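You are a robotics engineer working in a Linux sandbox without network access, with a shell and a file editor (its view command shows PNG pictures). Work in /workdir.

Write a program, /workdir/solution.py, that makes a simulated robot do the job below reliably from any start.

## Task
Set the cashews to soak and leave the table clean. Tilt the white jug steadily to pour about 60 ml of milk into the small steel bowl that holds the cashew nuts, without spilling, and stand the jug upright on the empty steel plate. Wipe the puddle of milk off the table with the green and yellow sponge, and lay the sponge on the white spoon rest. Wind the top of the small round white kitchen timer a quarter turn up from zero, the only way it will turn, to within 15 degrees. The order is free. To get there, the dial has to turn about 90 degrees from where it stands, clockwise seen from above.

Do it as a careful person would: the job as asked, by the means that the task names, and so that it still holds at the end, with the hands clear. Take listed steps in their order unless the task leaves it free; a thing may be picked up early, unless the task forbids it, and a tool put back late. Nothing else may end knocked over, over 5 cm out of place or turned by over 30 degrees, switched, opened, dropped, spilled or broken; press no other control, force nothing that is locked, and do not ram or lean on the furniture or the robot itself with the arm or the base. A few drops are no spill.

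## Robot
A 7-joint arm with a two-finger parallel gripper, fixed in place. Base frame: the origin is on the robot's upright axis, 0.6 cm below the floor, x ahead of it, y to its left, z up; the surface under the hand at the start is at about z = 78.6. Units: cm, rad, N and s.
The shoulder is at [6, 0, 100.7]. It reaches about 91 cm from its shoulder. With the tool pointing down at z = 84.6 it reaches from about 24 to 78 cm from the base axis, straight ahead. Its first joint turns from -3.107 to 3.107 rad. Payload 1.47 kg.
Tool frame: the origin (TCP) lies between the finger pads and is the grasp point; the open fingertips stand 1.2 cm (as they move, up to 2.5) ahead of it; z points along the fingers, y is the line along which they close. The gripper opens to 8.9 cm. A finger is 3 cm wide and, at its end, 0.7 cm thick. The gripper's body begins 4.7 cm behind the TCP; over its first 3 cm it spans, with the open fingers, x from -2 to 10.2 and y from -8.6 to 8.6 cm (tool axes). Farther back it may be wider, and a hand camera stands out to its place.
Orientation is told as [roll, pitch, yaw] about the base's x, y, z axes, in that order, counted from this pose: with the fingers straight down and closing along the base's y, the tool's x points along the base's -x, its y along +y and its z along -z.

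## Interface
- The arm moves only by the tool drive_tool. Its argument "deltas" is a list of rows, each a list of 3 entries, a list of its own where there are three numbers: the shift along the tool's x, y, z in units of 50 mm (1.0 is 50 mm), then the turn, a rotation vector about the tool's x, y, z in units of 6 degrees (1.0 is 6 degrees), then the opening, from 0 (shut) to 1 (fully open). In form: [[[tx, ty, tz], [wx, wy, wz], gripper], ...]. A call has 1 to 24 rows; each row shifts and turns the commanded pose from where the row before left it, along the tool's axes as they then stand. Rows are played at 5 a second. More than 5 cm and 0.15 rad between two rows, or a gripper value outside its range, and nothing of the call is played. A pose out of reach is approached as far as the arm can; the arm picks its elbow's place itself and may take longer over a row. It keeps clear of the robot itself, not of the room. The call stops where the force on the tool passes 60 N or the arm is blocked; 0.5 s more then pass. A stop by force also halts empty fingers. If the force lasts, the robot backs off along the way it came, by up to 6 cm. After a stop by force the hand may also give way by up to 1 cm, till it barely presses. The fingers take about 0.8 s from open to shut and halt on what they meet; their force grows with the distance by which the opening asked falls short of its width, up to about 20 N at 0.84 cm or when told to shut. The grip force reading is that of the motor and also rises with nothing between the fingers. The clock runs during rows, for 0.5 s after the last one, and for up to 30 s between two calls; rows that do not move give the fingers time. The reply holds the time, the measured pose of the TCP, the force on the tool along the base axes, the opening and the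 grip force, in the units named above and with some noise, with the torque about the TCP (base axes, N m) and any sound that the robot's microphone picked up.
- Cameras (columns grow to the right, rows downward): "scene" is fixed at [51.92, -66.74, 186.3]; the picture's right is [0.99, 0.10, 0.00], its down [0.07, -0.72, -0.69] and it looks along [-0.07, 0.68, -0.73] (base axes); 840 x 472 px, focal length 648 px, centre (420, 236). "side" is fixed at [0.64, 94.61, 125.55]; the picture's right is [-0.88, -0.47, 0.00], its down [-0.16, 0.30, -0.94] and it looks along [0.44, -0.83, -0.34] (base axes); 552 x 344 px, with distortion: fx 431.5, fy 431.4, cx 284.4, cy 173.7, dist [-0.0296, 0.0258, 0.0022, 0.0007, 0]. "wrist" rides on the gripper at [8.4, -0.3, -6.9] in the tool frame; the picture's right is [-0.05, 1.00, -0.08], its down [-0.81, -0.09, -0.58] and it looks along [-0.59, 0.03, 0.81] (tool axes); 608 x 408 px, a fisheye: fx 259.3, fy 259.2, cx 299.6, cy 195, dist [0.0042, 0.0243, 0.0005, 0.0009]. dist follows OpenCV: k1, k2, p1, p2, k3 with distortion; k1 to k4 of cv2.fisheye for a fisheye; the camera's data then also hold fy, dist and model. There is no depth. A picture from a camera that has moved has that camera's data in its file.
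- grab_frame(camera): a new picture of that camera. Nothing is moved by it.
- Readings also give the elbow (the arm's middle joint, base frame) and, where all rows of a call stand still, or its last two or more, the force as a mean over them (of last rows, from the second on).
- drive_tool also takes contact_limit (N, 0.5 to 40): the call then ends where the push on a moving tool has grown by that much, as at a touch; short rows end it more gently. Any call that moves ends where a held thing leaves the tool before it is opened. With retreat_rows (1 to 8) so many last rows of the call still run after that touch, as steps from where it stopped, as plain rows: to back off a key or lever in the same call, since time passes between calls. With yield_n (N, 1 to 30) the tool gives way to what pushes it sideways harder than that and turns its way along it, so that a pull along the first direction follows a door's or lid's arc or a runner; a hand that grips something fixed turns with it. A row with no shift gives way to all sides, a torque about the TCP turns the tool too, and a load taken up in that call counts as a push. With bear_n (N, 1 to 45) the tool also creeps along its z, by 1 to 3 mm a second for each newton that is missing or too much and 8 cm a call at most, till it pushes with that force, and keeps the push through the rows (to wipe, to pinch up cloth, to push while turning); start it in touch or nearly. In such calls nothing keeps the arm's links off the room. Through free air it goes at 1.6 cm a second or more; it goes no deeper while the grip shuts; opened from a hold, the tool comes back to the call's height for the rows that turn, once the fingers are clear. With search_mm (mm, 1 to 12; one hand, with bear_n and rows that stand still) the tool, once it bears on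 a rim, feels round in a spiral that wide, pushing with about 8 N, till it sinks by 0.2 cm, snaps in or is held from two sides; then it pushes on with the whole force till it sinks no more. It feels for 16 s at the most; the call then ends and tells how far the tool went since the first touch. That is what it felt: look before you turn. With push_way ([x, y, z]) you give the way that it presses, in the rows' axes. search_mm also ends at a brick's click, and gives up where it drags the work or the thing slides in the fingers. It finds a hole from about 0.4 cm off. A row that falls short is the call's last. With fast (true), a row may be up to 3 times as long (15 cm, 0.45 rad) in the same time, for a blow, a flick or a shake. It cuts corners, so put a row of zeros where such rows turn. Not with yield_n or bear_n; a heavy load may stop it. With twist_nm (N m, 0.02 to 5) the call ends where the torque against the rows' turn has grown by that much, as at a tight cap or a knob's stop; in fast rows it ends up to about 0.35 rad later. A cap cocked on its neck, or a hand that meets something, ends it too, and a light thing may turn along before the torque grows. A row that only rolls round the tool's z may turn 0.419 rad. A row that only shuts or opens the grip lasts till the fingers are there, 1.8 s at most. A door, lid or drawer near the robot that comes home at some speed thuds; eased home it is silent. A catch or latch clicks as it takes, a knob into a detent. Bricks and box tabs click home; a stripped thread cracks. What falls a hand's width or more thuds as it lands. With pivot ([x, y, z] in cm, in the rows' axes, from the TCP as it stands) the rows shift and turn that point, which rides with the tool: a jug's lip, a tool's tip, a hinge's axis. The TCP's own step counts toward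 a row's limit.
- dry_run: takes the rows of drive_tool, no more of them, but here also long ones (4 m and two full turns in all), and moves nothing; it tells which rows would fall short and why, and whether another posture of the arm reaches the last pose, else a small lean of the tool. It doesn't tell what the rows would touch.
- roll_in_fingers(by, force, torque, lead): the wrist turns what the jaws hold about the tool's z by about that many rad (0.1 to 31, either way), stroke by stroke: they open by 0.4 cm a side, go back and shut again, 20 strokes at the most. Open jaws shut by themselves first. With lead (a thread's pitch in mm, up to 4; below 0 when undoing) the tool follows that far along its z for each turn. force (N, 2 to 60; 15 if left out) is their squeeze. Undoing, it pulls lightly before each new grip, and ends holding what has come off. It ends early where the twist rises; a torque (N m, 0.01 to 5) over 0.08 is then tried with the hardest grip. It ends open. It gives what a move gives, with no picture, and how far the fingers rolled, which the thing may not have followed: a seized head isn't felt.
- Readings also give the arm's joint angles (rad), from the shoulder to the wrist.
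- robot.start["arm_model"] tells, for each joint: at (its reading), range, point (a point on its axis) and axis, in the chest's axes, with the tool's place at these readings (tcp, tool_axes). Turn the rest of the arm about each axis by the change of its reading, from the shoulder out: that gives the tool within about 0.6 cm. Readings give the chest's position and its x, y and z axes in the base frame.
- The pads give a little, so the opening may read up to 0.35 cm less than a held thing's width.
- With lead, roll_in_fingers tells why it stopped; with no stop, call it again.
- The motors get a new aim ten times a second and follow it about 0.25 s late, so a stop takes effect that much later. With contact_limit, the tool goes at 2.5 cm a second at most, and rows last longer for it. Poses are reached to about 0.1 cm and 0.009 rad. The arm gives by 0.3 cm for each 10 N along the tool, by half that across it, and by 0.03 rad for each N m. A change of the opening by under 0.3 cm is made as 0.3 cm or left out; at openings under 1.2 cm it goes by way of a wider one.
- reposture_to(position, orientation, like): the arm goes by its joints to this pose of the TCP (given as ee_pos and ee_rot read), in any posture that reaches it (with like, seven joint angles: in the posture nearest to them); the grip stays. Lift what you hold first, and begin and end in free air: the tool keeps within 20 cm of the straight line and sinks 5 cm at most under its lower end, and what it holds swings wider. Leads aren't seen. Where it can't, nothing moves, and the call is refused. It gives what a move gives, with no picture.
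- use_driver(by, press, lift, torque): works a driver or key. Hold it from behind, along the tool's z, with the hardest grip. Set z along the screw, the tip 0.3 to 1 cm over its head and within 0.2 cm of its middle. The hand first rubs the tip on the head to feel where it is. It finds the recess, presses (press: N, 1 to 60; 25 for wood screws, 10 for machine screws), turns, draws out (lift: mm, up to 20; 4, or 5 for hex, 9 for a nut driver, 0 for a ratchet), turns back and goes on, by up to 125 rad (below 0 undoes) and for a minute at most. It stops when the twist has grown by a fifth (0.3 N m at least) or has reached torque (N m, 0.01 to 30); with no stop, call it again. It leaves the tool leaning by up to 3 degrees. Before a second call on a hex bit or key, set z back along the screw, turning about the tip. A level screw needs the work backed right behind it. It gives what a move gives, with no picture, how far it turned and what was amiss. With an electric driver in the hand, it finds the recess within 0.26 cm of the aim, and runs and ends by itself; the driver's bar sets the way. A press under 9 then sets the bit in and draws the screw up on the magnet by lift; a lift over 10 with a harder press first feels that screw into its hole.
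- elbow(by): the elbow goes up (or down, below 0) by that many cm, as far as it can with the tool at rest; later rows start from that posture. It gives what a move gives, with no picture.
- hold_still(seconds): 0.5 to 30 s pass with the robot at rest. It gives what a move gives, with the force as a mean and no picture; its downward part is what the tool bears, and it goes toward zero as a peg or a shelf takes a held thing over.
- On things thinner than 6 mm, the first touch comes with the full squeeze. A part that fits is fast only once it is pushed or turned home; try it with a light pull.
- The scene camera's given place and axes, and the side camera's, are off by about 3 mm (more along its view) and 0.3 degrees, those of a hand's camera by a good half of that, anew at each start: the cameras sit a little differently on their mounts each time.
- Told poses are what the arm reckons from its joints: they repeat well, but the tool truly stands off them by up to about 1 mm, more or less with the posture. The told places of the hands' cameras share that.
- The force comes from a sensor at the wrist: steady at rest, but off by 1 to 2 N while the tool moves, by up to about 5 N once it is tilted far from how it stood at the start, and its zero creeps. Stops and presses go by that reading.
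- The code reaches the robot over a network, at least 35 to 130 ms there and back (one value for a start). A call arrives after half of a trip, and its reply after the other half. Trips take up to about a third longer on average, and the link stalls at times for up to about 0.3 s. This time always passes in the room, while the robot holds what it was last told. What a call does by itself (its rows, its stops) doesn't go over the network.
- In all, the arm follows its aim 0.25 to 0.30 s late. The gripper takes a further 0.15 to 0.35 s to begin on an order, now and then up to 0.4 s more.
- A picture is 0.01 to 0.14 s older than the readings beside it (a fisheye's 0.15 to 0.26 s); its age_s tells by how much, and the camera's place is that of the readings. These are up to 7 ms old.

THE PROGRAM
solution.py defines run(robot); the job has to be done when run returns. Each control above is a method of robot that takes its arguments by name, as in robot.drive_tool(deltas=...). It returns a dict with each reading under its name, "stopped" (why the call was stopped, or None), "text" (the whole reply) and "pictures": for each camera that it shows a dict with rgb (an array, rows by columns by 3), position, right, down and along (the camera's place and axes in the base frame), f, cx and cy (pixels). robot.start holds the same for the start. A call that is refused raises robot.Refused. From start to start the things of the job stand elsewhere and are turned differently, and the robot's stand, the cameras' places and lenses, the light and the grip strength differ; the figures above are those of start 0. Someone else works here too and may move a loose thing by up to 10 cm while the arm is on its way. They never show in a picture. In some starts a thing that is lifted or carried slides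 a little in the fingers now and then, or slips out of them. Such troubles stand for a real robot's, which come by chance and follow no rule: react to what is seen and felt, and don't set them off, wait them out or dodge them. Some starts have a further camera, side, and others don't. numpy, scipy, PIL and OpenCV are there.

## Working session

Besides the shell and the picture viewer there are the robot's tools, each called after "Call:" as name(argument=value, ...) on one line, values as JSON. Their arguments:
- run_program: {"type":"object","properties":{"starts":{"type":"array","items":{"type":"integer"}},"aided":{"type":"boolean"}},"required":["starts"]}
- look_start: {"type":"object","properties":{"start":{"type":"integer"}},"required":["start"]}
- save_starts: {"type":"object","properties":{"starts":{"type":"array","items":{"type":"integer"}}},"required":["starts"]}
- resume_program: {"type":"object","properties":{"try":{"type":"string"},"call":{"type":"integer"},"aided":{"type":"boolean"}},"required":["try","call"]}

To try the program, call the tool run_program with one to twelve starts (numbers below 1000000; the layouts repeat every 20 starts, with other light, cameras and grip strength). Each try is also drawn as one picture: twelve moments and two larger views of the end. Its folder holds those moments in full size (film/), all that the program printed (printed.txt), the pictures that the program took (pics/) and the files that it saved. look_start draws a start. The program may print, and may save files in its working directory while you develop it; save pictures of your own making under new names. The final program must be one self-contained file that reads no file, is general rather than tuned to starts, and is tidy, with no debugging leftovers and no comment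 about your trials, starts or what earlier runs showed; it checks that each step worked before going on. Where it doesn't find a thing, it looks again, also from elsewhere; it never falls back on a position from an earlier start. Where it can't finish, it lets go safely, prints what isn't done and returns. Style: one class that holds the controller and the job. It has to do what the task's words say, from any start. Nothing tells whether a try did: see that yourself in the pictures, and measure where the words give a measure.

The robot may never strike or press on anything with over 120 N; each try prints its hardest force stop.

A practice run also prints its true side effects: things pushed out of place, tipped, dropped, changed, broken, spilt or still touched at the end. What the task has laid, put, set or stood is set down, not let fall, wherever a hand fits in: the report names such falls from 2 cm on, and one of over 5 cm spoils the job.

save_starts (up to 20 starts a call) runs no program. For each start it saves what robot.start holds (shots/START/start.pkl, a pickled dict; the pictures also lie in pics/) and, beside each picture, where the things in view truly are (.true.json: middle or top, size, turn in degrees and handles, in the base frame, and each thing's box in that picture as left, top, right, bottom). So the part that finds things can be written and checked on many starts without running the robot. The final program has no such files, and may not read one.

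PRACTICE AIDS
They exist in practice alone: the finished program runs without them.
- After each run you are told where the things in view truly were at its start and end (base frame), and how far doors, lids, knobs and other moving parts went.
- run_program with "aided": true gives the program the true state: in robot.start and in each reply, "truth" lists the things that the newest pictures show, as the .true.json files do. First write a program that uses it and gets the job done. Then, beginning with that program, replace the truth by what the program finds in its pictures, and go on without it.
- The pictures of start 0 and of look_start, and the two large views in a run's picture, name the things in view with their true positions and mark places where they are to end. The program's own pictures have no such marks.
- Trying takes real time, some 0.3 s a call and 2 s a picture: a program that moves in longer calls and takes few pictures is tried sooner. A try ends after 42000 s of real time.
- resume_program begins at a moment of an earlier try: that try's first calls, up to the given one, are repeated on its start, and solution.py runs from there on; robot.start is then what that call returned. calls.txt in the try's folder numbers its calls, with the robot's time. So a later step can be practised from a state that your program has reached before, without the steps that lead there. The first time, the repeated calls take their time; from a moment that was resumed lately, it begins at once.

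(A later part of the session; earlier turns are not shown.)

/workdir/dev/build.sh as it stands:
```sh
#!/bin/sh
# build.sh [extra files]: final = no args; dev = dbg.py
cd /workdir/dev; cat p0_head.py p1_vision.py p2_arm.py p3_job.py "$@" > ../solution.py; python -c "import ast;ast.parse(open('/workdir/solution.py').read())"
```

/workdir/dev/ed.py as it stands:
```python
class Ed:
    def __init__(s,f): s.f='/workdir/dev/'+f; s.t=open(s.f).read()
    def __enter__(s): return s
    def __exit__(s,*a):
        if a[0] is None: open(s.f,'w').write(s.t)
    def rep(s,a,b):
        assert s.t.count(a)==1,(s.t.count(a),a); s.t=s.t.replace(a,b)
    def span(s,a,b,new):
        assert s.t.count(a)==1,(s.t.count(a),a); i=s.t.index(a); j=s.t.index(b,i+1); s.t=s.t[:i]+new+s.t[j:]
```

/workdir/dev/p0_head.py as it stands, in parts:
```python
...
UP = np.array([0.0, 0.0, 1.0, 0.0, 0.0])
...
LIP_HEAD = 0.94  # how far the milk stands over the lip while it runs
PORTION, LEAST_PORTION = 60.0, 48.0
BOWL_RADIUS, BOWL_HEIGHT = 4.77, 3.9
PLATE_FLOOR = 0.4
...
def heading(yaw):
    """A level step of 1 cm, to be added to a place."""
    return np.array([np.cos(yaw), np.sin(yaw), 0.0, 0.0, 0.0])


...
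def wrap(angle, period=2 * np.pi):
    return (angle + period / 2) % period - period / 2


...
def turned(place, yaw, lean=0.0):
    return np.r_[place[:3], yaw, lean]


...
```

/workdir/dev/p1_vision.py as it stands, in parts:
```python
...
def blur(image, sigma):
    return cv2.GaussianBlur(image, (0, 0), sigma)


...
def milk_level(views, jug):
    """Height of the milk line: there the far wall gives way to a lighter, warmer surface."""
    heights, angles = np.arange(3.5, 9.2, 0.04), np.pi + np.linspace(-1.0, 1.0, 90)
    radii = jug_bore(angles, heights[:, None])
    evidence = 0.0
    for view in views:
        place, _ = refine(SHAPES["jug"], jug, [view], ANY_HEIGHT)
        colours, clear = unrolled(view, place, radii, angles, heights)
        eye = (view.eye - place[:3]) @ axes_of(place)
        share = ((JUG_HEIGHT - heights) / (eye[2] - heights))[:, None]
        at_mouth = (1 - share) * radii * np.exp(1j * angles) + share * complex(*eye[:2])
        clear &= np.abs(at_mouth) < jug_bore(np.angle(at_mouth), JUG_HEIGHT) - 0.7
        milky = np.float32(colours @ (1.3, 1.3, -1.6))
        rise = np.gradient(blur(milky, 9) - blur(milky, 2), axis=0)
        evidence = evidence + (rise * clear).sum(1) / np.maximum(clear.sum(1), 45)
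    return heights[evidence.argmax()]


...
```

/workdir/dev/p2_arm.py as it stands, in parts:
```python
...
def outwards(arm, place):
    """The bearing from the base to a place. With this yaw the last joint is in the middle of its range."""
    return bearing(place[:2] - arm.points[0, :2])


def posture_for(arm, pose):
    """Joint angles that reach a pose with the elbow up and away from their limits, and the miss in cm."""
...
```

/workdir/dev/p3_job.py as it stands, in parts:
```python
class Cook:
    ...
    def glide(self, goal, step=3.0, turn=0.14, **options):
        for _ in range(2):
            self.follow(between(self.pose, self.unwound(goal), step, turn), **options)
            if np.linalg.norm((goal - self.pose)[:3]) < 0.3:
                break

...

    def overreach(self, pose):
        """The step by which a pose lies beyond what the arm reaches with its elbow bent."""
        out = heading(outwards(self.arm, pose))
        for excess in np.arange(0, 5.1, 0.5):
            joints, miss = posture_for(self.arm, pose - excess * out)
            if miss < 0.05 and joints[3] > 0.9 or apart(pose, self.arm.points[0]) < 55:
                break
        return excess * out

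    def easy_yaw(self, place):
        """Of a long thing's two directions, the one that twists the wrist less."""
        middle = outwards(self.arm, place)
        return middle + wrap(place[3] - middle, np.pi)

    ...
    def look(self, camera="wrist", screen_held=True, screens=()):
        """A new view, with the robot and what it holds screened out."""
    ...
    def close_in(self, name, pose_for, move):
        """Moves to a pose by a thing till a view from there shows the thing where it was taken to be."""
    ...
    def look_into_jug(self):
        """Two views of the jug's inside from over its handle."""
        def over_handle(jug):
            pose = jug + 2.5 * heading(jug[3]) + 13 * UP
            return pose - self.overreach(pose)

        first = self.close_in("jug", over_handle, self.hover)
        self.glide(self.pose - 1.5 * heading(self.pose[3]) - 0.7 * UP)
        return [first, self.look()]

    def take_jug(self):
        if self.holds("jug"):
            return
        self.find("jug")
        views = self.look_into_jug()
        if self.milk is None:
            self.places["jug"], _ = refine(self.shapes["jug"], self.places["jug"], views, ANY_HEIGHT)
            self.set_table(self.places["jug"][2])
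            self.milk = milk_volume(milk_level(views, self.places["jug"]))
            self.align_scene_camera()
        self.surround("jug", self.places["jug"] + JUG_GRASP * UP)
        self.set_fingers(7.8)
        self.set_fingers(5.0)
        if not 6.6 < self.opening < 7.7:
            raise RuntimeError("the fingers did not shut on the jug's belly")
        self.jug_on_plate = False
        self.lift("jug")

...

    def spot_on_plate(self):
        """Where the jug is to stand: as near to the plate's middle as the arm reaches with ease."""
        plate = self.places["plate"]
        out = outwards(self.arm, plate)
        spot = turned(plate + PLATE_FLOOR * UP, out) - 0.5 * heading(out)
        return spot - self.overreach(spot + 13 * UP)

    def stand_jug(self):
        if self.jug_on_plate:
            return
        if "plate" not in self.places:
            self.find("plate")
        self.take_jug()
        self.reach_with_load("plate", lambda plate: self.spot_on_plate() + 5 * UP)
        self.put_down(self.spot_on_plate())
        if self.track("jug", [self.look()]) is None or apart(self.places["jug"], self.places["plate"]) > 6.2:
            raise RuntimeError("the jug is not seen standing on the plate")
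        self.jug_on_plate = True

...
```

View /workdir/view/a.png

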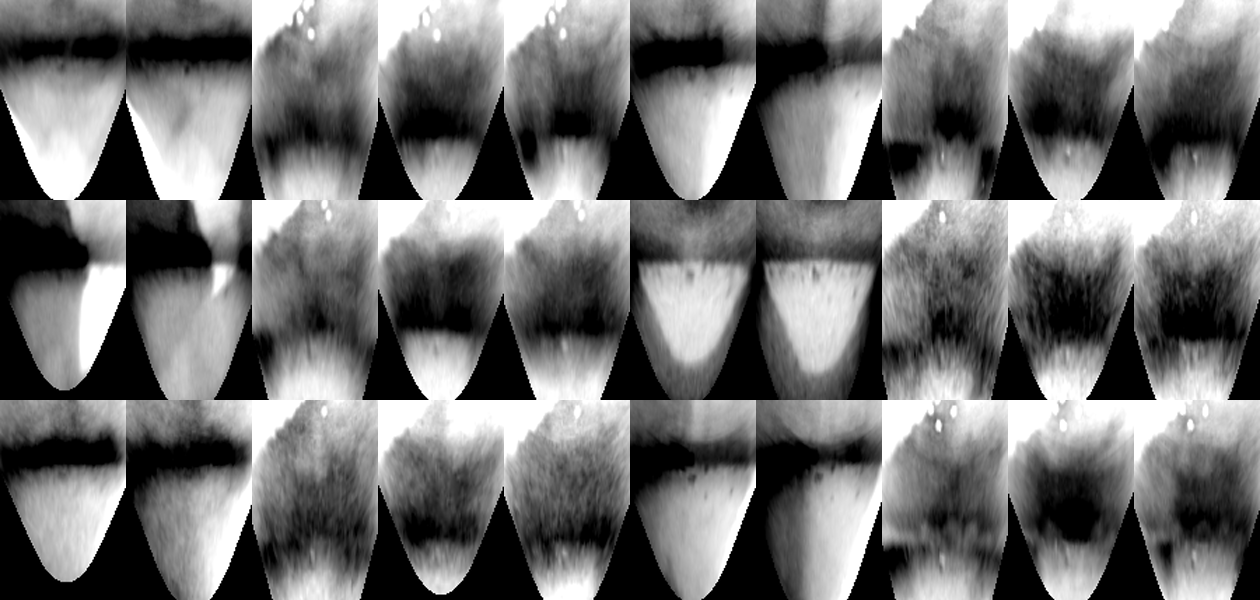

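```bash
cd /workdir/dev && python - <<'E'
from ed import Ed
with Ed('p1_vision.py') as e:
    e.rep('''        rise = np.gradient(blur(milky, 9) - blur(milky, 2), axis=0)
''','''        rise = np.tanh(np.gradient(blur(milky, 9) - blur(milky, 2), axis=0) / 0.015)
''')
with Ed('p0_head.py') as e:
    e.rep('60.0, 48.0','60.0, 51.0')
with Ed('p3_job.py') as e:
    e.span('    def overreach(self, pose):','    def easy_yaw','')
    e.span('''        """Two views of the jug's inside''','    def take_jug','''        """Two views of the jug's inside from over its handle, where the hand does not shade it."""
        first = self.close_in("jug", lambda jug: jug + 3.5 * heading(jug[3]) + 14.6 * UP, self.hover)
        self.glide(self.places["jug"] + 2.5 * heading(self.places["jug"][3]) + 13 * UP)
        return [first, self.look()]

''')
    e.span('    def spot_on_plate','    def stand_jug','''    def spot_on_plate(self):
        """Where the jug is to stand: as near to the plate's middle as the arm reaches with ease,
        with its handle across the reach and away from the spoon rest."""
        plate = self.places["plate"]
        out = outwards(self.arm, plate)
        side = np.copysign(1, wrap(outwards(self.arm, self.places.get("spoon rest", plate)) - out))
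        for inset in np.arange(0, 5.6, 0.5):
            spot = turned(plate + PLATE_FLOOR * UP, out - 1.7 * side) - inset * heading(out)
            joints, miss = posture_for(self.arm, spot + 13 * UP)
            if miss < 0.05 and joints[3] > 0.85:
                break
        return spot - 1.0 * heading(spot[3])

''')
E
./build.sh dbg.py
```

```text
(no output)
```

Call:
run_program(starts=[58,61,63,66,67,68,69,70,71,73,74,75], aided=true)

```text
start 58: the program ran to its end; ended at 264 s after 176 calls; force stops 0; side effects: none; picture: runs/017_start58/film.png
truly, at the start (base frame, cm): milk jug middle [45.5, -35.9, 82.1], turned 142.0 degrees; cashew bowl middle [33.4, -19.7, 79.2], turned -160.0 degrees; steel serving plate middle [63.3, -23.0, 78.3], turned -100.0 degrees; sponge middle [45.9, 7.1, 78.8]; spoon rest middle [66.3, -5.4, 78.6], turned -171.0 degrees; dial middle [29.2, 26.0, 81.9], turned to 0.0 degrees (shut 0.0, open 355.0); kitchen timer middle [29.2, 26.0, 78.9], turned 94.0 degrees; plantain slice middle [58.9, 9.7, 78.5]; plantain slice middle [60.7, 12.1, 78.9]; plantain slice middle [60.3, 15.0, 78.1]; plantain slice middle [62.4, 16.0, 79.2]; plantain slice middle [62.6, 8.8, 78.1]; power key middle [53.7, 37.2, 83.1], slid to -0.0 (shut 0.0, open 0.1); yellow bowl middle [64.2, 12.5, 79.7], turned -87.0 degrees; plantain slice middle [64.1, 12.3, 78.1]; plantain slice middle [64.4, 18.2, 78.3]
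truly, at the end (base frame, cm): milk jug middle [63.0, -23.6, 82.5], turned -119.0 degrees; cashew bowl middle [33.4, -19.7, 79.2], turned -160.0 degrees; steel serving plate middle [63.3, -23.0, 78.3], turned -100.0 degrees; sponge middle [64.3, -5.4, 80.3]; spoon rest middle [66.3, -5.4, 78.6], turned -171.0 degrees; dial middle [30.0, 26.8, 81.9], turned to 86.4 degrees (shut 0.0, open 355.0); kitchen timer middle [30.0, 26.8, 78.9], turned 83.0 degrees; power key middle [53.7, 37.2, 83.1], slid to -0.0 (shut 0.0, open 0.1); menu key middle [53.6, 39.8, 83.1], slid to -0.0 (shut 0.0, open 0.1); up key middle [53.5, 42.2, 83.1], slid to -0.0 (shut 0.0, open 0.1); down key middle [52.8, 53.6, 83.1], slid to -0.0 (shut 0.0, open 0.1); plantain slice middle [60.3, 15.0, 78.1]; plantain slice middle [58.9, 9.7, 78.5]; plantain slice middle [62.4, 16.0, 79.2]; plantain slice middle [60.7, 12.1, 78.9]; plantain slice middle [64.4, 18.2, 78.3]
truly, parts that move: dial turns from 0 (shut) to 355 (open) degrees: 0 at the start, 0 to 87.6 on the way, 86.4 at the end; power key slides from 0 (shut) to 1 (open) mm: -0 at the start, -0 to -0 on the way, -0 at the end; down key slides from 0 (shut) to 1 (open) mm: -0 at the start, -0 to -0 on the way, -0 at the end; up key slides from 0 (shut) to 1 (open) mm: -0 at the start, -0 to -0 on the way, -0 at the end; timer key slides from 0 (shut) to 1 (open) mm: -0 at the start, -0 to -0 on the way, -0 at the end; menu key slides from 0 (shut) to 1 (open) mm: -0 at the start, -0 to -0 on the way, -0 at the end; lock key slides from 0 (shut) to 1 (open) mm: -0 at the start, -0 to -0 on the way, -0 at the end
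poured 63 ml
wound the timer by 90 degrees
all done

start 61: the program ran to its end; ended at 411 s after 306 calls; force stops 0; side effects: none; picture: runs/017_start61/film.png
truly, at the start (base frame, cm): milk jug middle [63.4, 5.2, 83.9], turned -74.0 degrees; cashew bowl middle [53.3, 13.0, 81.0], turned -38.0 degrees; steel serving plate middle [70.1, 27.2, 80.1], turned -47.0 degrees; sponge middle [22.4, 28.9, 80.6]; spoon rest middle [54.0, 37.2, 80.3], turned -146.0 degrees; dial middle [36.2, 38.6, 83.7], turned to 0.0 degrees (shut 0.0, open 355.0); cashew middle [51.6, 14.3, 79.7], turned 163.0 degrees; cashew middle [52.5, 13.3, 79.9], turned 166.0 degrees; cashew middle [52.1, 11.4, 79.7], turned -106.0 degrees; cashew middle [53.7, 12.8, 79.7], turned -11.0 degrees; cashew middle [54.5, 14.6, 79.7], turned 74.0 degrees; cashew middle [55.1, 11.8, 79.7], turned -20.0 degrees; kitchen timer middle [36.2, 38.6, 80.7], turned -105.0 degrees; plantain slice middle [45.1, 46.9, 80.3]
truly, at the end (base frame, cm): milk jug middle [69.1, 26.0, 84.3], turned -75.0 degrees; cashew bowl middle [53.3, 13.0, 81.0], turned -38.0 degrees; steel serving plate middle [70.1, 27.2, 80.1], turned -47.0 degrees; sponge middle [52.5, 36.7, 82.1]; spoon rest middle [54.0, 37.2, 80.3], turned -146.0 degrees; dial middle [36.2, 38.6, 83.7], turned to 0.0 degrees (shut 0.0, open 355.0); kitchen timer middle [36.2, 38.6, 80.7], turned -105.0 degrees; plantain slice middle [45.1, 46.9, 80.3]; plantain slice middle [45.1, 49.9, 80.7]; plantain slice middle [43.0, 52.0, 79.9]; plantain slice middle [44.0, 54.0, 81.0]; plantain slice middle [48.7, 48.5, 79.9]; yellow bowl middle [47.6, 52.4, 81.5], turned -49.0 degrees; plantain slice middle [47.7, 52.2, 79.9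]; plantain slice middle [52.3, 48.6, 80.2]; plantain slice middle [52.2, 51.7, 80.9]
truly, parts that move: dial turns from 0 (shut) to 355 (open) degrees: 0 at the start, 0 to 0 on the way, 0 at the end; power key slides from 0 (shut) to 1 (open) mm: -0 at the start, -0 to -0 on the way, -0 at the end; menu key slides from 0 (shut) to 1 (open) mm: -0 at the start, -0 to -0 on the way, -0 at the end; up key slides from 0 (shut) to 1 (open) mm: -0 at the start, -0 to -0 on the way, -0 at the end; down key slides from 0 (shut) to 1 (open) mm: -0 at the start, -0 to -0 on the way, -0 at the end
poured 57 ml
wind_timer: the timer is not between the fingers
wind_timer: the timer is not between the fingers
wind_timer: the timer is not between the fingers
wind_timer: the timer is not between the fingers
wind_timer: the timer is not between the fingers
wind_timer: the timer is not between the fingers
wind_timer: the timer is not between the fingers
wind_timer: the timer is not between the fingers
not done: winding the timer

start 63: the program ran to its end; ended at 326 s after 219 calls; force stops 0; side effects: none; picture: runs/017_start63/film.png
truly, at the start (base frame, cm): milk jug middle [55.6, -0.6, 83.9], turned -47.0 degrees; cashew bowl middle [41.1, 10.6, 80.9], turned 36.0 degrees; steel serving plate middle [63.1, 27.0, 80.1], turned -28.0 degrees; sponge middle [19.8, 24.7, 80.5]; spoon rest middle [51.8, 40.9, 80.3], turned -133.0 degrees; dial middle [4.7, 54.5, 83.7], turned to 0.0 degrees (shut 0.0, open 355.0); plantain slice middle [36.6, 47.0, 80.2]; plantain slice middle [36.3, 50.0, 80.6]; plantain slice middle [34.0, 51.9, 79.8]; plantain slice middle [34.8, 54.0, 81.0]; plantain slice middle [40.0, 49.0, 79.8]; yellow bowl middle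 [38.5, 52.8, 81.5], turned -43.0 degrees; power key middle [13.9, 63.4, 84.8], slid to -0.0 (shut 0.0, open 0.1); plantain slice middle [38.6, 52.6, 79.9]; plantain slice middle [34.8, 57.1, 80.1]; plantain slice middle [38.1, 56.3, 80.4]
truly, at the end (base frame, cm): milk jug middle [63.4, 26.3, 84.3], turned -72.0 degrees; cashew bowl middle [41.1, 10.6, 80.9], turned 36.0 degrees; steel serving plate middle [63.1, 27.0, 80.1], turned -28.0 degrees; sponge middle [50.4, 39.7, 82.0]; spoon rest middle [51.8, 40.9, 80.3], turned -133.0 degrees; dial middle [4.7, 55.0, 83.7], turned to 89.5 degrees (shut 0.0, open 355.0); kitchen timer middle [4.7, 55.0, 80.6], turned 121.0 degrees; power key middle [13.9, 63.4, 84.8], slid to -0.0 (shut 0.0, open 0.1); menu key middle [12.1, 65.2, 84.8], slid to -0.0 (shut 0.0, open 0.1); up key middle [10.3, 66.8, 84.8], slid to -0.0 (shut 0.0, open 0.1); down key middle [2.0, 74.6, 84.8], slid to -0.0 (shut 0.0, open 0.1); timer key middle [0.3, 76.2, 84.8], slid to -0.0 (shut 0.0, open 0.1); lock key middle [-1.5, 77.9, 84.8], slid to -0.0 (shut 0.0, open 0.1); induction cooker middle [16.5, 82.4, 81.9], turned -43.0 degrees; plantain slice middle [34.8, 54.0, 81.0]; red kadai pan middle [19.1, 85.5, 89.5], turned -43.0 degrees
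truly, parts that move: dial turns from 0 (shut) to 355 (open) degrees: 0 at the start, 0 to 91.3 on the way, 89.5 at the end; power key slides from 0 (shut) to 1 (open) mm: -0 at the start, -0 to -0 on the way, -0 at the end; menu key slides from 0 (shut) to 1 (open) mm: -0 at the start, -0 to -0 on the way, -0 at the end; up key slides from 0 (shut) to 1 (open) mm: -0 at the start, -0 to -0 on the way, -0 at the end; down key slides from 0 (shut) to 1 (open) mm: -0 at the start, -0 to -0 on the way, -0 at the end; timer key slides from 0 (shut) to 1 (open) mm: -0 at the start, -0 to -0 on the way, -0 at the end; lock key slides from 0 (shut) to 1 (open) mm: -0 at the start, -0 to -0 on the way, -0 at the end
soak_cashews: only 50 ml have been poured
poured 74 ml
wound the timer by 91 degrees
all done

start 66: the program ran to its end; ended at 398 s after 305 calls; force stops 0; side effects: none; picture: runs/017_start66/film.png
truly, at the start (base frame, cm): milk jug middle [63.1, 11.0, 82.1], turned 2.0 degrees; cashew bowl middle [43.9, 7.3, 79.1], turned 50.0 degrees; steel serving plate middle [70.0, 28.8, 78.3], turned -34.0 degrees; sponge middle [28.6, 47.3, 78.7]; spoon rest middle [58.8, 43.1, 78.5], turned -137.0 degrees; dial middle [17.4, 52.1, 81.9], turned to 0.0 degrees (shut 0.0, open 355.0); cashew middle [42.4, 8.5, 77.9], turned 162.0 degrees; cashew middle [43.7, 6.4, 78.0], turned -106.0 degrees; cashew middle [42.6, 5.6, 77.9], turned -110.0 degrees; cashew middle [44.2, 7.7, 77.9], turned 77.0 degrees; cashew middle [45.3, 9.0, 77.9], turned 68.0 degrees; cashew middle [45.5, 6.0, 77.9], turned -19.0 degrees
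truly, at the end (base frame, cm): milk jug middle [69.3, 27.7, 82.5], turned -73.0 degrees; cashew bowl middle [43.9, 7.3, 79.1], turned 50.0 degrees; steel serving plate middle [70.0, 28.8, 78.3], turned -34.0 degrees; sponge middle [57.3, 42.1, 80.2]; spoon rest middle [58.8, 43.1, 78.5], turned -137.0 degrees; dial middle [17.4, 52.1, 81.9], turned to 0.0 degrees (shut 0.0, open 355.0); kitchen timer middle [17.4, 52.1, 78.8], turned -85.0 degrees; power key middle [21.3, 66.6, 83.0], slid to -0.0 (shut 0.0, open 0.1); menu key middle [19.4, 68.5, 83.0], slid to -0.0 (shut 0.0, open 0.1); up key middle [17.7, 70.1, 83.0], slid to -0.0 (shut 0.0, open 0.1); down key middle [9.6, 78.2, 83.0], slid to -0.0 (shut 0.0, open 0.1); plantain slice middle [41.0, 54.6, 78.0]; plantain slice middle [41.9, 56.6, 79.2]; plantain slice middle [43.2, 52.6, 78.8]; plantain slice middle [41.9, 59.7, 78.3]; timer key middle [8.0, 79.8, 83.0], slid to -0.0 (shut 0.0, open 0.1)
truly, parts that move: dial turns from 0 (shut) to 355 (open) degrees: 0 at the start, 0 to 0 on the way, 0 at the end; power key slides from 0 (shut) to 1 (open) mm: -0 at the start, -0 to -0 on the way, -0 at the end; menu key slides from 0 (shut) to 1 (open) mm: -0 at the start, -0 to -0 on the way, -0 at the end; up key slides from 0 (shut) to 1 (open) mm: -0 at the start, -0 to -0 on the way, -0 at the end; down key slides from 0 (shut) to 1 (open) mm: -0 at the start, -0 to -0 on the way, -0 at the end; timer key slides from 0 (shut) to 1 (open) mm: -0 at the start, -0 to -0 on the way, -0 at the end
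poured 57 ml
wind_timer: the timer is not between the fingers
wind_timer: the timer is not between the fingers
wind_timer: the timer is not between the fingers
wind_timer: the timer is not between the fingers
wind_timer: the timer is not between the fingers
wind_timer: the timer is not between the fingers
wind_timer: the timer is not between the fingers
wind_timer: the timer is not between the fingers
not done: winding the timer

start 67: the program ran to its end; ended at 229 s after 163 calls; force stops 0; side effects: none; picture: runs/017_start67/film.png
truly, at the start (base frame, cm): milk jug middle [59.1, 6.7, 82.1], turned 15.0 degrees; cashew bowl middle [53.2, 19.8, 79.1], turned -30.0 degrees; steel serving plate middle [68.4, 36.2, 78.3], turned -46.0 degrees; sponge middle [16.4, 36.7, 78.7]; spoon rest middle [55.4, 47.7, 78.5], turned -129.0 degrees; dial middle [3.4, 51.7, 81.9], turned to 0.0 degrees (shut 0.0, open 355.0); cashew middle [52.2, 18.0, 77.9], turned -99.0 degrees; cashew middle [52.4, 19.9, 78.0], turned 174.0 degrees; cashew middle [51.3, 20.8, 77.9], turned 170.0 degrees; cashew middle [53.7, 19.6, 77.9], turned -3.0 degrees; cashew middle [55.2, 18.8, 77.9], turned -12.0 degrees; cashew middle [54.2, 21.5, 77.9], turned 82.0 degrees
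truly, at the end (base frame, cm): milk jug middle [65.8, 33.6, 82.5], turned -67.0 degrees; cashew bowl middle [53.2, 19.8, 79.1], turned -30.0 degrees; steel serving plate middle [68.4, 36.2, 78.3], turned -46.0 degrees; sponge middle [53.9, 46.3, 80.2]; spoon rest middle [55.4, 47.7, 78.5], turned -129.0 degrees; dial middle [3.4, 52.3, 81.9], turned to 89.1 degrees (shut 0.0, open 355.0); kitchen timer middle [3.4, 52.3, 78.8], turned 36.0 degrees; power key middle [15.4, 67.1, 83.0], slid to -0.0 (shut 0.0, open 0.1); menu key middle [13.4, 68.7, 83.0], slid to -0.0 (shut 0.0, open 0.1); up key middle [11.5, 70.2, 83.0], slid to -0.0 (shut 0.0, open 0.1); plantain slice middle [36.2, 57.0, 78.0]; plantain slice middle [36.9, 59.2, 79.2]; plantain slice middle [36.6, 62.2, 78.3]; plantain slice middle [38.6, 55.3, 78.8]; induction cooker middle [16.7, 86.2, 80.1], turned -39.0 degrees; plantain slice middle [39.1, 52.3, 78.4]
truly, parts that move: dial turns from 0 (shut) to 355 (open) degrees: 0 at the start, 0 to 90.4 on the way, 89.1 at the end; power key slides from 0 (shut) to 1 (open) mm: -0 at the start, -0 to -0 on the way, -0 at the end; menu key slides from 0 (shut) to 1 (open) mm: -0 at the start, -0 to -0 on the way, -0 at the end; up key slides from 0 (shut) to 1 (open) mm: -0 at the start, -0 to -0 on the way, -0 at the end; down key slides from 0 (shut) to 1 (open) mm: -0 at the start, -0 to -0 on the way, -0 at the end; timer key slides from 0 (shut) to 1 (open) mm: -0 at the start, -0 to -0 on the way, -0 at the end; lock key slides from 0 (shut) to 1 (open) mm: -0 at the start, -0 to -0 on the way, -0 at the end
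poured 91 ml
wound the timer by 91 degrees
all done

start 68: the program ran to its end; ended at 226 s after 161 calls; force stops 0; side effects: none; picture: runs/017_start68/film.png
truly, at the start (base frame, cm): milk jug middle [34.4, -23.8, 82.4], turned -74.0 degrees; cashew bowl middle [45.9, -21.7, 79.5], turned -89.0 degrees; steel serving plate middle [67.0, -23.5, 78.6], turned -73.0 degrees; sponge middle [32.8, 4.4, 79.0]; spoon rest middle [65.7, -5.5, 78.8], turned -163.0 degrees; dial middle [40.4, 36.6, 82.2], turned to 0.0 degrees (shut 0.0, open 355.0); power key middle [52.1, 36.0, 83.3], slid to -0.0 (shut 0.0, open 0.1); menu key middle [51.9, 38.6, 83.3], slid to -0.0 (shut 0.0, open 0.1); up key middle [51.6, 41.0, 83.3], slid to -0.0 (shut 0.0, open 0.1); kitchen timer middle [40.4, 36.6, 79.1], turned 171.0 degrees; down key middle [50.5, 52.4, 83.3], slid to -0.0 (shut 0.0, open 0.1); plantain slice middle [61.7, 15.3, 79.5]; timer key middle [50.2, 54.7, 83.3], slid to -0.0 (shut 0.0, open 0.1); plantain slice middle [59.7, 14.2, 78.3]; plantain slice middle [60.2, 11.3, 79.2]; plantain slice middle [63.7, 17.6, 78.6]
truly, at the end (base frame, cm): milk jug middle [66.7, -24.3, 82.8], turned -118.0 degrees; cashew bowl middle [45.9, -21.7, 79.5], turned -89.0 degrees; steel serving plate middle [67.0, -23.5, 78.6], turned -73.0 degrees; sponge middle [64.4, -6.6, 80.6]; spoon rest middle [65.8, -5.8, 78.8], turned -163.0 degrees; dial middle [40.4, 36.6, 82.2], turned to 90.3 degrees (shut 0.0, open 355.0); menu key middle [51.9, 38.6, 83.3], slid to -0.0 (shut 0.0, open 0.1); power key middle [52.1, 36.0, 83.3], slid to -0.0 (shut 0.0, open 0.1); up key middle [51.6, 41.0, 83.3], slid to -0.0 (shut 0.0, open 0.1); kitchen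 timer middle [40.4, 36.6, 79.1], turned 172.0 degrees; down key middle [50.5, 52.4, 83.3], slid to -0.0 (shut 0.0, open 0.1); timer key middle [50.2, 54.7, 83.3], slid to -0.0 (shut 0.0, open 0.1); lock key middle [50.0, 57.1, 83.3], slid to -0.0 (shut 0.0, open 0.1); induction cooker middle [66.5, 48.7, 80.4], turned -84.0 degrees; red kadai pan middle [70.5, 49.3, 88.0], turned -84.0 degrees; plantain slice middle [61.7, 15.3, 79.5]
truly, parts that move: dial turns from 0 (shut) to 355 (open) degrees: 0 at the start, 0 to 93.3 on the way, 90.3 at the end; power key slides from 0 (shut) to 1 (open) mm: -0 at the start, -0 to -0 on the way, -0 at the end; menu key slides from 0 (shut) to 1 (open) mm: -0 at the start, -0 to -0 on the way, -0 at the end; up key slides from 0 (shut) to 1 (open) mm: -0 at the start, -0 to -0 on the way, -0 at the end; down key slides from 0 (shut) to 1 (open) mm: -0 at the start, -0 to -0 on the way, -0 at the end; timer key slides from 0 (shut) to 1 (open) mm: -0 at the start, -0 to -0 on the way, -0 at the end; lock key slides from 0 (shut) to 1 (open) mm: -0 at the start, -0 to -0 on the way, -0 at the end
poured 59 ml
wind_timer: the timer is no longer where it was
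wound the timer by 93 degrees
all done

start 69: the program ran to its end; ended at 1030 s after 785 calls; force stops 0; side effects: timer was pushed out of place; picture: runs/017_start69/film.png
truly, at the start (base frame, cm): milk jug middle [38.1, -36.9, 82.4], turned 162.0 degrees; cashew bowl middle [45.6, -21.8, 79.5], turned 91.0 degrees; steel serving plate middle [67.1, -22.6, 78.6], turned -84.0 degrees; sponge middle [37.9, 3.1, 79.1]; spoon rest middle [66.4, -5.8, 78.9], turned -176.0 degrees; dial middle [38.0, 30.1, 82.2], turned to 0.0 degrees (shut 0.0, open 355.0); cashew middle [43.6, -21.9, 78.2], turned -157.0 degrees; cashew middle [45.7, -23.9, 78.2], turned -69.0 degrees; cashew middle [46.0, -22.6, 78.4], turned -66.0 degrees; cashew middle [45.6, -21.3, 78.2], turned 118.0 degrees; cashew middle [45.5, -19.6, 78.2], turned 109.0 degrees; cashew middle [47.7, -21.7, 78.2], turned 22.0 degrees
truly, at the end (base frame, cm): milk jug middle [38.1, -37.3, 82.4], turned 162.0 degrees; cashew bowl middle [45.6, -21.8, 79.5], turned 91.0 degrees; steel serving plate middle [67.1, -22.6, 78.6], turned -84.0 degrees; sponge middle [64.3, -5.6, 80.6]; spoon rest middle [66.4, -5.8, 78.9], turned -176.0 degrees; dial middle [42.8, 34.1, 82.2], turned to 73.6 degrees (shut 0.0, open 355.0); power key middle [51.9, 36.3, 83.4], slid to -0.0 (shut 0.0, open 0.1); menu key middle [51.7, 38.9, 83.4], slid to -0.0 (shut 0.0, open 0.1); up key middle [51.5, 41.3, 83.4], slid to -0.0 (shut 0.0, open 0.1); kitchen timer middle [42.8, 34.1, 79.2], turned 38.0 degrees; down key middle [50.5, 52.7, 83.4], slid to -0.0 (shut 0.0, open 0.1); timer key middle [50.3, 55.0, 83.4], slid to -0.0 (shut 0.0, open 0.1); lock key middle [50.1, 57.5, 83.4], slid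 to -0.0 (shut 0.0, open 0.1); plantain slice middle [61.2, 15.4, 79.5]; plantain slice middle [59.2, 14.4, 78.4]; induction cooker middle [66.5, 48.7, 80.4], turned -85.0 degrees
truly, parts that move: dial turns from 0 (shut) to 355 (open) degrees: 0 at the start, 0 to 74.6 on the way, 73.6 at the end; down key slides from 0 (shut) to 1 (open) mm: -0 at the start, -0 to -0 on the way, -0 at the end; timer key slides from 0 (shut) to 1 (open) mm: -0 at the start, -0 to -0 on the way, -0 at the end; up key slides from 0 (shut) to 1 (open) mm: -0 at the start, -0 to -0 on the way, -0 at the end; lock key slides from 0 (shut) to 1 (open) mm: -0 at the start, -0 to -0 on the way, -0 at the end; menu key slides from 0 (shut) to 1 (open) mm: -0 at the start, -0 to -0 on the way, -0 at the end; power key slides from 0 (shut) to 1 (open) mm: -0 at the start, -0 to -0 on the way, -0 at the end
soak_cashews: the jug has slid in the fingers
soak_cashews: the jug has slid in the fingers
soak_cashews: the jug has slid in the fingers
soak_cashews: the jug has slid in the fingers
soak_cashews: the jug has slid in the fingers
soak_cashews: the jug has slid in the fingers
soak_cashews: the jug has slid in the fingers
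soak_cashews: the jug has slid in the fingers
stand_jug: the jug has slid in the fingers
stand_jug: the jug has slid in the fingers
stand_jug: the jug has slid in the fingers
stand_jug: the jug has slid in the fingers
stand_jug: the jug has slid in the fingers
stand_jug: the jug has slid in the fingers
stand_jug: the jug has slid in the fingers
stand_jug: the jug has slid in the fingers
wind_timer: the timer's base turns along
wind_timer: the timer's base turns along
wound the timer by 91 degrees
not done: pouring the milk, standing the jug on the plate

start 70: the program ran to its end; ended at 1438 s after 1098 calls; force stops 0; side effects: timer was pushed out of place; cooker was pushed out of place; picture: runs/017_start70/film.png
truly, at the start (base frame, cm): milk jug middle [60.5, -8.9, 83.4], turned -129.0 degrees; cashew bowl middle [48.8, 1.2, 80.5], turned -109.0 degrees; steel serving plate middle [75.7, 18.4, 79.6], turned -36.0 degrees; sponge middle [28.5, 24.4, 80.1]; spoon rest middle [66.9, 33.4, 79.9], turned -148.0 degrees; dial middle [15.6, 41.6, 83.2], turned to 0.0 degrees (shut 0.0, open 355.0); plantain slice middle [51.3, 40.7, 79.8]; plantain slice middle [51.3, 43.8, 80.2]; plantain slice middle [54.9, 42.3, 79.4]; plantain slice middle [49.3, 45.9, 79.4]; plantain slice middle [50.3, 47.9, 80.5]; yellow bowl middle [53.9, 46.2, 81.0], turned -50.0 degrees; plantain slice middle [58.5, 42.3, 79.7]; plantain slice middle [53.9, 46.0, 79.4]; plantain slice middle [58.4, 45.5, 80.4]; plantain slice middle [53.9, 49.8, 80.0]
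truly, at the end (base frame, cm): milk jug middle [72.4, 16.7, 83.8], turned -82.0 degrees; cashew bowl middle [48.9, 1.2, 80.5], turned -109.0 degrees; steel serving plate middle [75.7, 18.4, 79.6], turned -36.0 degrees; sponge middle [65.7, 31.9, 81.6]; spoon rest middle [67.1, 33.1, 79.9], turned -148.0 degrees; dial middle [26.1, 61.1, 83.2], turned to 1.0 degrees (shut 0.0, open 355.0); up key middle [33.1, 67.4, 84.4], slid to -0.0 (shut 0.0, open 0.1); menu key middle [34.8, 65.7, 84.4], slid to -0.0 (shut 0.0, open 0.1); power key middle [36.7, 63.9, 84.4], slid to -0.0 (shut 0.0, open 0.1); kitchen timer middle [26.1, 61.1, 80.2], turned -2.0 degrees; down key middle [25.0, 75.3, 84.4], slid to -0.0 (shut 0.0, open 0.1); timer key middle [23.3, 77.0, 84.4], slid to -0.0 (shut 0.0, open 0.1); lock key middle [21.5, 78.7, 84.4], slid to -0.0 (shut 0.0, open 0.1); induction cooker middle [39.6, 82.8, 81.4], turned -44.0 degrees; red kadai pan middle [42.1, 85.5, 89.0], turned -45.0 degrees; plantain slice middle [50.6, 50.9, 79.6]
truly, parts that move: dial turns from 0 (shut) to 355 (open) degrees: 0 at the start, 0 to 7.7 on the way, 1 at the end; power key slides from 0 (shut) to 1 (open) mm: -0 at the start, -0 to -0 on the way, -0 at the end; menu key slides from 0 (shut) to 1 (open) mm: -0 at the start, -0 to -0 on the way, -0 at the end; up key slides from 0 (shut) to 1 (open) mm: -0 at the start, -0 to -0 on the way, -0 at the end; down key slides from 0 (shut) to 1 (open) mm: -0 at the start, -0 to -0 on the way, -0 at the end; timer key slides from 0 (shut) to 1 (open) mm: -0 at the start, -0 to -0 on the way, -0 at the end; lock key slides from 0 (shut) to 1 (open) mm: -0 at the start, -0 to -0 on the way, -0 at the end
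poured 58 ml
wind_timer: the timer's base turns along
wind_timer: the timer's base turns along
wind_timer: the timer's base turns along
wind_timer: the timer's base turns along
wind_timer: the timer's base turns along
wind_timer: the timer's base turns along
wind_timer: the timer is not between the fingers
wind_timer: the timer's base turns along
not done: winding the timer

start 71: the program ran to its end; ended at 244 s after 175 calls; force stops 0; side effects: none; picture: runs/017_start71/film.png
truly, at the start (base frame, cm): milk jug middle [32.4, -41.7, 82.7], turned 39.0 degrees; cashew bowl middle [41.0, -26.9, 79.7], turned 180.0 degrees; steel serving plate middle [63.5, -28.1, 78.9], turned -83.0 degrees; sponge middle [48.5, 12.5, 79.3]; spoon rest middle [63.3, -10.6, 79.1], turned 166.0 degrees; dial middle [38.4, 33.1, 82.5], turned to 0.0 degrees (shut 0.0, open 355.0); cashew middle [38.8, -27.1, 78.5], turned -162.0 degrees; cashew middle [41.0, -29.0, 78.5], turned -68.0 degrees; cashew middle [40.5, -27.0, 78.5], turned -153.0 degrees; cashew middle [41.8, -26.6, 78.6], turned 24.0 degrees; cashew middle [41.0, -24.9, 78.5], turned 111.0 degrees; cashew middle [43.1, -26.9, 78.5], turned 20.0 degrees
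truly, at the end (base frame, cm): milk jug middle [63.2, -28.9, 83.1], turned -123.0 degrees; cashew bowl middle [41.0, -27.0, 79.7], turned -180.0 degrees; steel serving plate middle [63.5, -28.1, 78.9], turned -83.0 degrees; sponge middle [61.4, -10.8, 80.9]; spoon rest middle [63.2, -11.0, 79.1], turned 166.0 degrees; dial middle [38.8, 33.4, 82.5], turned to 86.6 degrees (shut 0.0, open 355.0); kitchen timer middle [38.8, 33.4, 79.4], turned -116.0 degrees; power key middle [55.4, 32.4, 83.6], slid to -0.0 (shut 0.0, open 0.1); menu key middle [55.5, 35.0, 83.6], slid to -0.0 (shut 0.0, open 0.1); up key middle [55.6, 37.4, 83.6], slid to -0.0 (shut 0.0, open 0.1); down key middle [55.9, 48.8, 83.6], slid to -0.0 (shut 0.0, open 0.1); timer key middle [55.9, 51.1, 83.6], slid to -0.0 (shut 0.0, open 0.1); lock key middle [56.0, 53.6, 83.6], slid to -0.0 (shut 0.0, open 0.1); plantain slice middle [60.2, 9.8, 78.6]; plantain slice middle [62.3, 10.6, 79.8]; induction cooker middle [71.3, 43.1, 80.7], turned -92.0 degrees
truly, parts that move: dial turns from 0 (shut) to 355 (open) degrees: 0 at the start, 0 to 88.4 on the way, 86.6 at the end; up key slides from 0 (shut) to 1 (open) mm: -0 at the start, -0 to -0 on the way, -0 at the end; menu key slides from 0 (shut) to 1 (open) mm: -0 at the start, -0 to -0 on the way, -0 at the end; power key slides from 0 (shut) to 1 (open) mm: -0 at the start, -0 to -0 on the way, -0 at the end; down key slides from 0 (shut) to 1 (open) mm: -0 at the start, -0 to -0 on the way, -0 at the end; timer key slides from 0 (shut) to 1 (open) mm: -0 at the start, -0 to -0 on the way, -0 at the end; lock key slides from 0 (shut) to 1 (open) mm: -0 at the start, -0 to -0 on the way, -0 at the end
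poured 58 ml
wind_timer: the timer is not between the fingers
wound the timer by 88 degrees
all done

start 73: the program ran to its end; ended at 235 s after 162 calls; force stops 0; side effects: none; picture: runs/017_start73/film.png
truly, at the start (base frame, cm): milk jug middle [47.9, -1.8, 83.2], turned 146.0 degrees; cashew bowl middle [59.3, 5.5, 80.3], turned -97.0 degrees; steel serving plate middle [68.2, 22.4, 79.4], turned -55.0 degrees; sponge middle [38.5, 36.0, 79.9]; spoon rest middle [60.3, 37.5, 79.7], turned -151.0 degrees; dial middle [26.9, 44.3, 83.0], turned to 0.0 degrees (shut 0.0, open 355.0); kitchen timer middle [26.9, 44.3, 80.0], turned 59.0 degrees; power key middle [23.4, 61.4, 84.2], slid to -0.0 (shut 0.0, open 0.1); plantain slice middle [44.9, 43.6, 79.6]; plantain slice middle [44.8, 46.6, 80.0]; plantain slice middle [42.7, 48.6, 79.2]; menu key middle [21.7, 63.3, 84.2], slid to -0.0 (shut 0.0, open 0.1); plantain slice middle [43.6, 50.7, 80.3]; up key middle [20.0, 65.1, 84.2], slid to -0.0 (shut 0.0, open 0.1); plantain slice middle [48.4, 45.3, 79.2]; yellow bowl middle [47.3, 49.2, 80.8], turned -47.0 degrees
truly, at the end (base frame, cm): milk jug middle [68.4, 21.6, 83.6], turned -77.0 degrees; cashew bowl middle [59.3, 5.5, 80.3], turned -97.0 degrees; steel serving plate middle [68.2, 22.4, 79.4], turned -55.0 degrees; sponge middle [58.4, 36.8, 81.4]; spoon rest middle [60.3, 37.5, 79.7], turned -151.0 degrees; dial middle [27.2, 44.9, 83.0], turned to 89.3 degrees (shut 0.0, open 355.0); kitchen timer middle [27.2, 44.9, 80.0], turned 56.0 degrees; power key middle [23.4, 61.4, 84.2], slid to -0.0 (shut 0.0, open 0.1); menu key middle [21.7, 63.3, 84.2], slid to -0.0 (shut 0.0, open 0.1); plantain slice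 middle [42.7, 48.6, 79.2]; plantain slice middle [43.6, 50.7, 80.3]; plantain slice middle [44.8, 46.6, 80.0]; plantain slice middle [44.9, 43.6, 79.6]; plantain slice middle [43.8, 53.7, 79.4]; yellow bowl middle [47.3, 49.2, 80.8], turned -47.0 degrees; plantain slice middle [47.3, 48.9, 79.2]
truly, parts that move: dial turns from 0 (shut) to 355 (open) degrees: 0 at the start, 0 to 90.7 on the way, 89.3 at the end; power key slides from 0 (shut) to 1 (open) mm: -0 at the start, -0 to -0 on the way, -0 at the end; menu key slides from 0 (shut) to 1 (open) mm: -0 at the start, -0 to -0 on the way, -0 at the end; up key slides from 0 (shut) to 1 (open) mm: -0 at the start, -0 to -0 on the way, -0 at the end; down key slides from 0 (shut) to 1 (open) mm: -0 at the start, -0 to -0 on the way, -0 at the end; timer key slides from 0 (shut) to 1 (open) mm: -0 at the start, -0 to -0 on the way, -0 at the end
poured 62 ml
wound the timer by 89 degrees
all done

start 74: the program ran to its end; ended at 230 s after 157 calls; force stops 0; side effects: none; picture: runs/017_start74/film.png
truly, at the start (base frame, cm): milk jug middle [57.5, -10.4, 82.7], turned 138.0 degrees; cashew bowl middle [54.1, 3.4, 79.8], turned 140.0 degrees; steel serving plate middle [68.5, 15.7, 78.9], turned -41.0 degrees; sponge middle [28.4, 23.1, 79.3]; spoon rest middle [59.8, 29.8, 79.1], turned -152.0 degrees; dial middle [8.4, 38.4, 82.5], turned to 0.0 degrees (shut 0.0, open 355.0); cashew middle [52.8, 1.9, 78.5], turned -108.0 degrees; cashew middle [52.3, 4.8, 78.5], turned 158.0 degrees; cashew middle [53.6, 3.7, 78.5], turned 167.0 degrees; cashew middle [54.9, 3.2, 78.6], turned -16.0 degrees; cashew middle [55.7, 2.1, 78.5], turned -19.0 degrees; cashew middle [55.3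, 5.0, 78.5], turned 72.0 degrees
truly, at the end (base frame, cm): milk jug middle [68.7, 14.8, 83.1], turned -83.0 degrees; cashew bowl middle [54.1, 3.4, 79.8], turned 140.0 degrees; steel serving plate middle [68.5, 15.7, 78.9], turned -41.0 degrees; sponge middle [58.2, 29.2, 80.9]; spoon rest middle [59.8, 29.8, 79.1], turned -152.0 degrees; dial middle [8.4, 38.4, 82.5], turned to 91.2 degrees (shut 0.0, open 355.0); kitchen timer middle [8.4, 38.4, 79.4], turned -28.0 degrees; power key middle [25.1, 58.3, 83.6], slid to -0.0 (shut 0.0, open 0.1); menu key middle [23.4, 60.3, 83.6], slid to -0.0 (shut 0.0, open 0.1); up key middle [21.9, 62.2, 83.6], slid to -0.0 (shut 0.0, open 0.1); down key middle [14.7, 71.0, 83.6], slid to -0.0 (shut 0.0, open 0.1); timer key middle [13.2, 72.8, 83.6], slid to -0.0 (shut 0.0, open 0.1); plantain slice middle [43.5, 44.3, 78.6]; plantain slice middle [44.5, 46.3, 79.8]; plantain slice middle [45.5, 42.2, 79.5]; plantain slice middle [45.4, 39.1, 79.1]
truly, parts that move: dial turns from 0 (shut) to 355 (open) degrees: 0 at the start, 0 to 92.5 on the way, 91.2 at the end; power key slides from 0 (shut) to 1 (open) mm: -0 at the start, -0 to -0 on the way, -0 at the end; menu key slides from 0 (shut) to 1 (open) mm: -0 at the start, -0 to -0 on the way, -0 at the end; up key slides from 0 (shut) to 1 (open) mm: -0 at the start, -0 to -0 on the way, -0 at the end; down key slides from 0 (shut) to 1 (open) mm: -0 at the start, -0 to -0 on the way, -0 at the end; timer key slides from 0 (shut) to 1 (open) mm: -0 at the start, -0 to -0 on the way, -0 at the end; lock key slides from 0 (shut) to 1 (open) mm: -0 at the start, -0 to -0 on the way, -0 at the end
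poured 63 ml
wound the timer by 93 degrees
all done

start 75: the program ran to its end; ended at 237 s after 164 calls; force stops 0; side effects: none; picture: runs/017_start75/film.png
truly, at the start (base frame, cm): milk jug middle [50.5, -1.2, 83.4], turned 13.0 degrees; cashew bowl middle [56.0, 11.5, 80.5], turned -153.0 degrees; steel serving plate middle [74.1, 21.1, 79.6], turned -38.0 degrees; sponge middle [30.7, 25.8, 80.0]; spoon rest middle [62.7, 36.0, 79.8], turned -139.0 degrees; dial middle [19.4, 54.7, 83.2], turned to 0.0 degrees (shut 0.0, open 355.0); cashew middle [54.1, 10.4, 79.2], turned -135.0 degrees; cashew middle [56.9, 9.7, 79.2], turned -41.0 degrees; cashew middle [55.5, 11.2, 79.2], turned -126.0 degrees; cashew middle [56.5, 12.1, 79.3], turned 51.0 degrees; cashew middle [55.0, 13.3, 79.2], turned 139.0 degrees; cashew middle [57.8, 12.5, 79.2], turned 48.0 degrees
truly, at the end (base frame, cm): milk jug middle [71.8, 19.7, 83.8], turned -80.0 degrees; cashew bowl middle [56.0, 11.5, 80.5], turned -153.0 degrees; steel serving plate middle [74.1, 21.1, 79.6], turned -38.0 degrees; sponge middle [60.9, 34.9, 81.5]; spoon rest middle [62.7, 36.0, 79.8], turned -140.0 degrees; dial middle [19.6, 55.4, 83.2], turned to 88.2 degrees (shut 0.0, open 355.0); power key middle [27.8, 62.1, 84.3], slid to -0.0 (shut 0.0, open 0.1); menu key middle [26.2, 64.1, 84.3], slid to -0.0 (shut 0.0, open 0.1); up key middle [24.6, 65.9, 84.3], slid to -0.0 (shut 0.0, open 0.1); kitchen timer middle [19.6, 55.4, 80.1], turned 25.0 degrees; down key middle [17.3, 74.7, 84.3], slid to -0.0 (shut 0.0, open 0.1); timer key middle [15.9, 76.5, 84.3], slid to -0.0 (shut 0.0, open 0.1); lock key middle [14.3, 78.4, 84.3], slid to -0.0 (shut 0.0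, open 0.1); induction cooker middle [32.7, 80.6, 81.4], turned -50.0 degrees; plantain slice middle [47.4, 50.2, 80.5]; plantain slice middle [46.3, 48.2, 79.3]
truly, parts that move: dial turns from 0 (shut) to 355 (open) degrees: 0 at the start, 0 to 90 on the way, 88.2 at the end; power key slides from 0 (shut) to 1 (open) mm: -0 at the start, -0 to -0 on the way, -0 at the end; menu key slides from 0 (shut) to 1 (open) mm: -0 at the start, -0 to -0 on the way, -0 at the end; up key slides from 0 (shut) to 1 (open) mm: -0 at the start, -0 to -0 on the way, -0 at the end; down key slides from 0 (shut) to 1 (open) mm: -0 at the start, -0 to -0 on the way, -0 at the end; timer key slides from 0 (shut) to 1 (open) mm: -0 at the start, -0 to -0 on the way, -0 at the end; lock key slides from 0 (shut) to 1 (open) mm: -0 at the start, -0 to -0 on the way, -0 at the end
poured 62 ml
wound the timer by 89 degrees
all done
```

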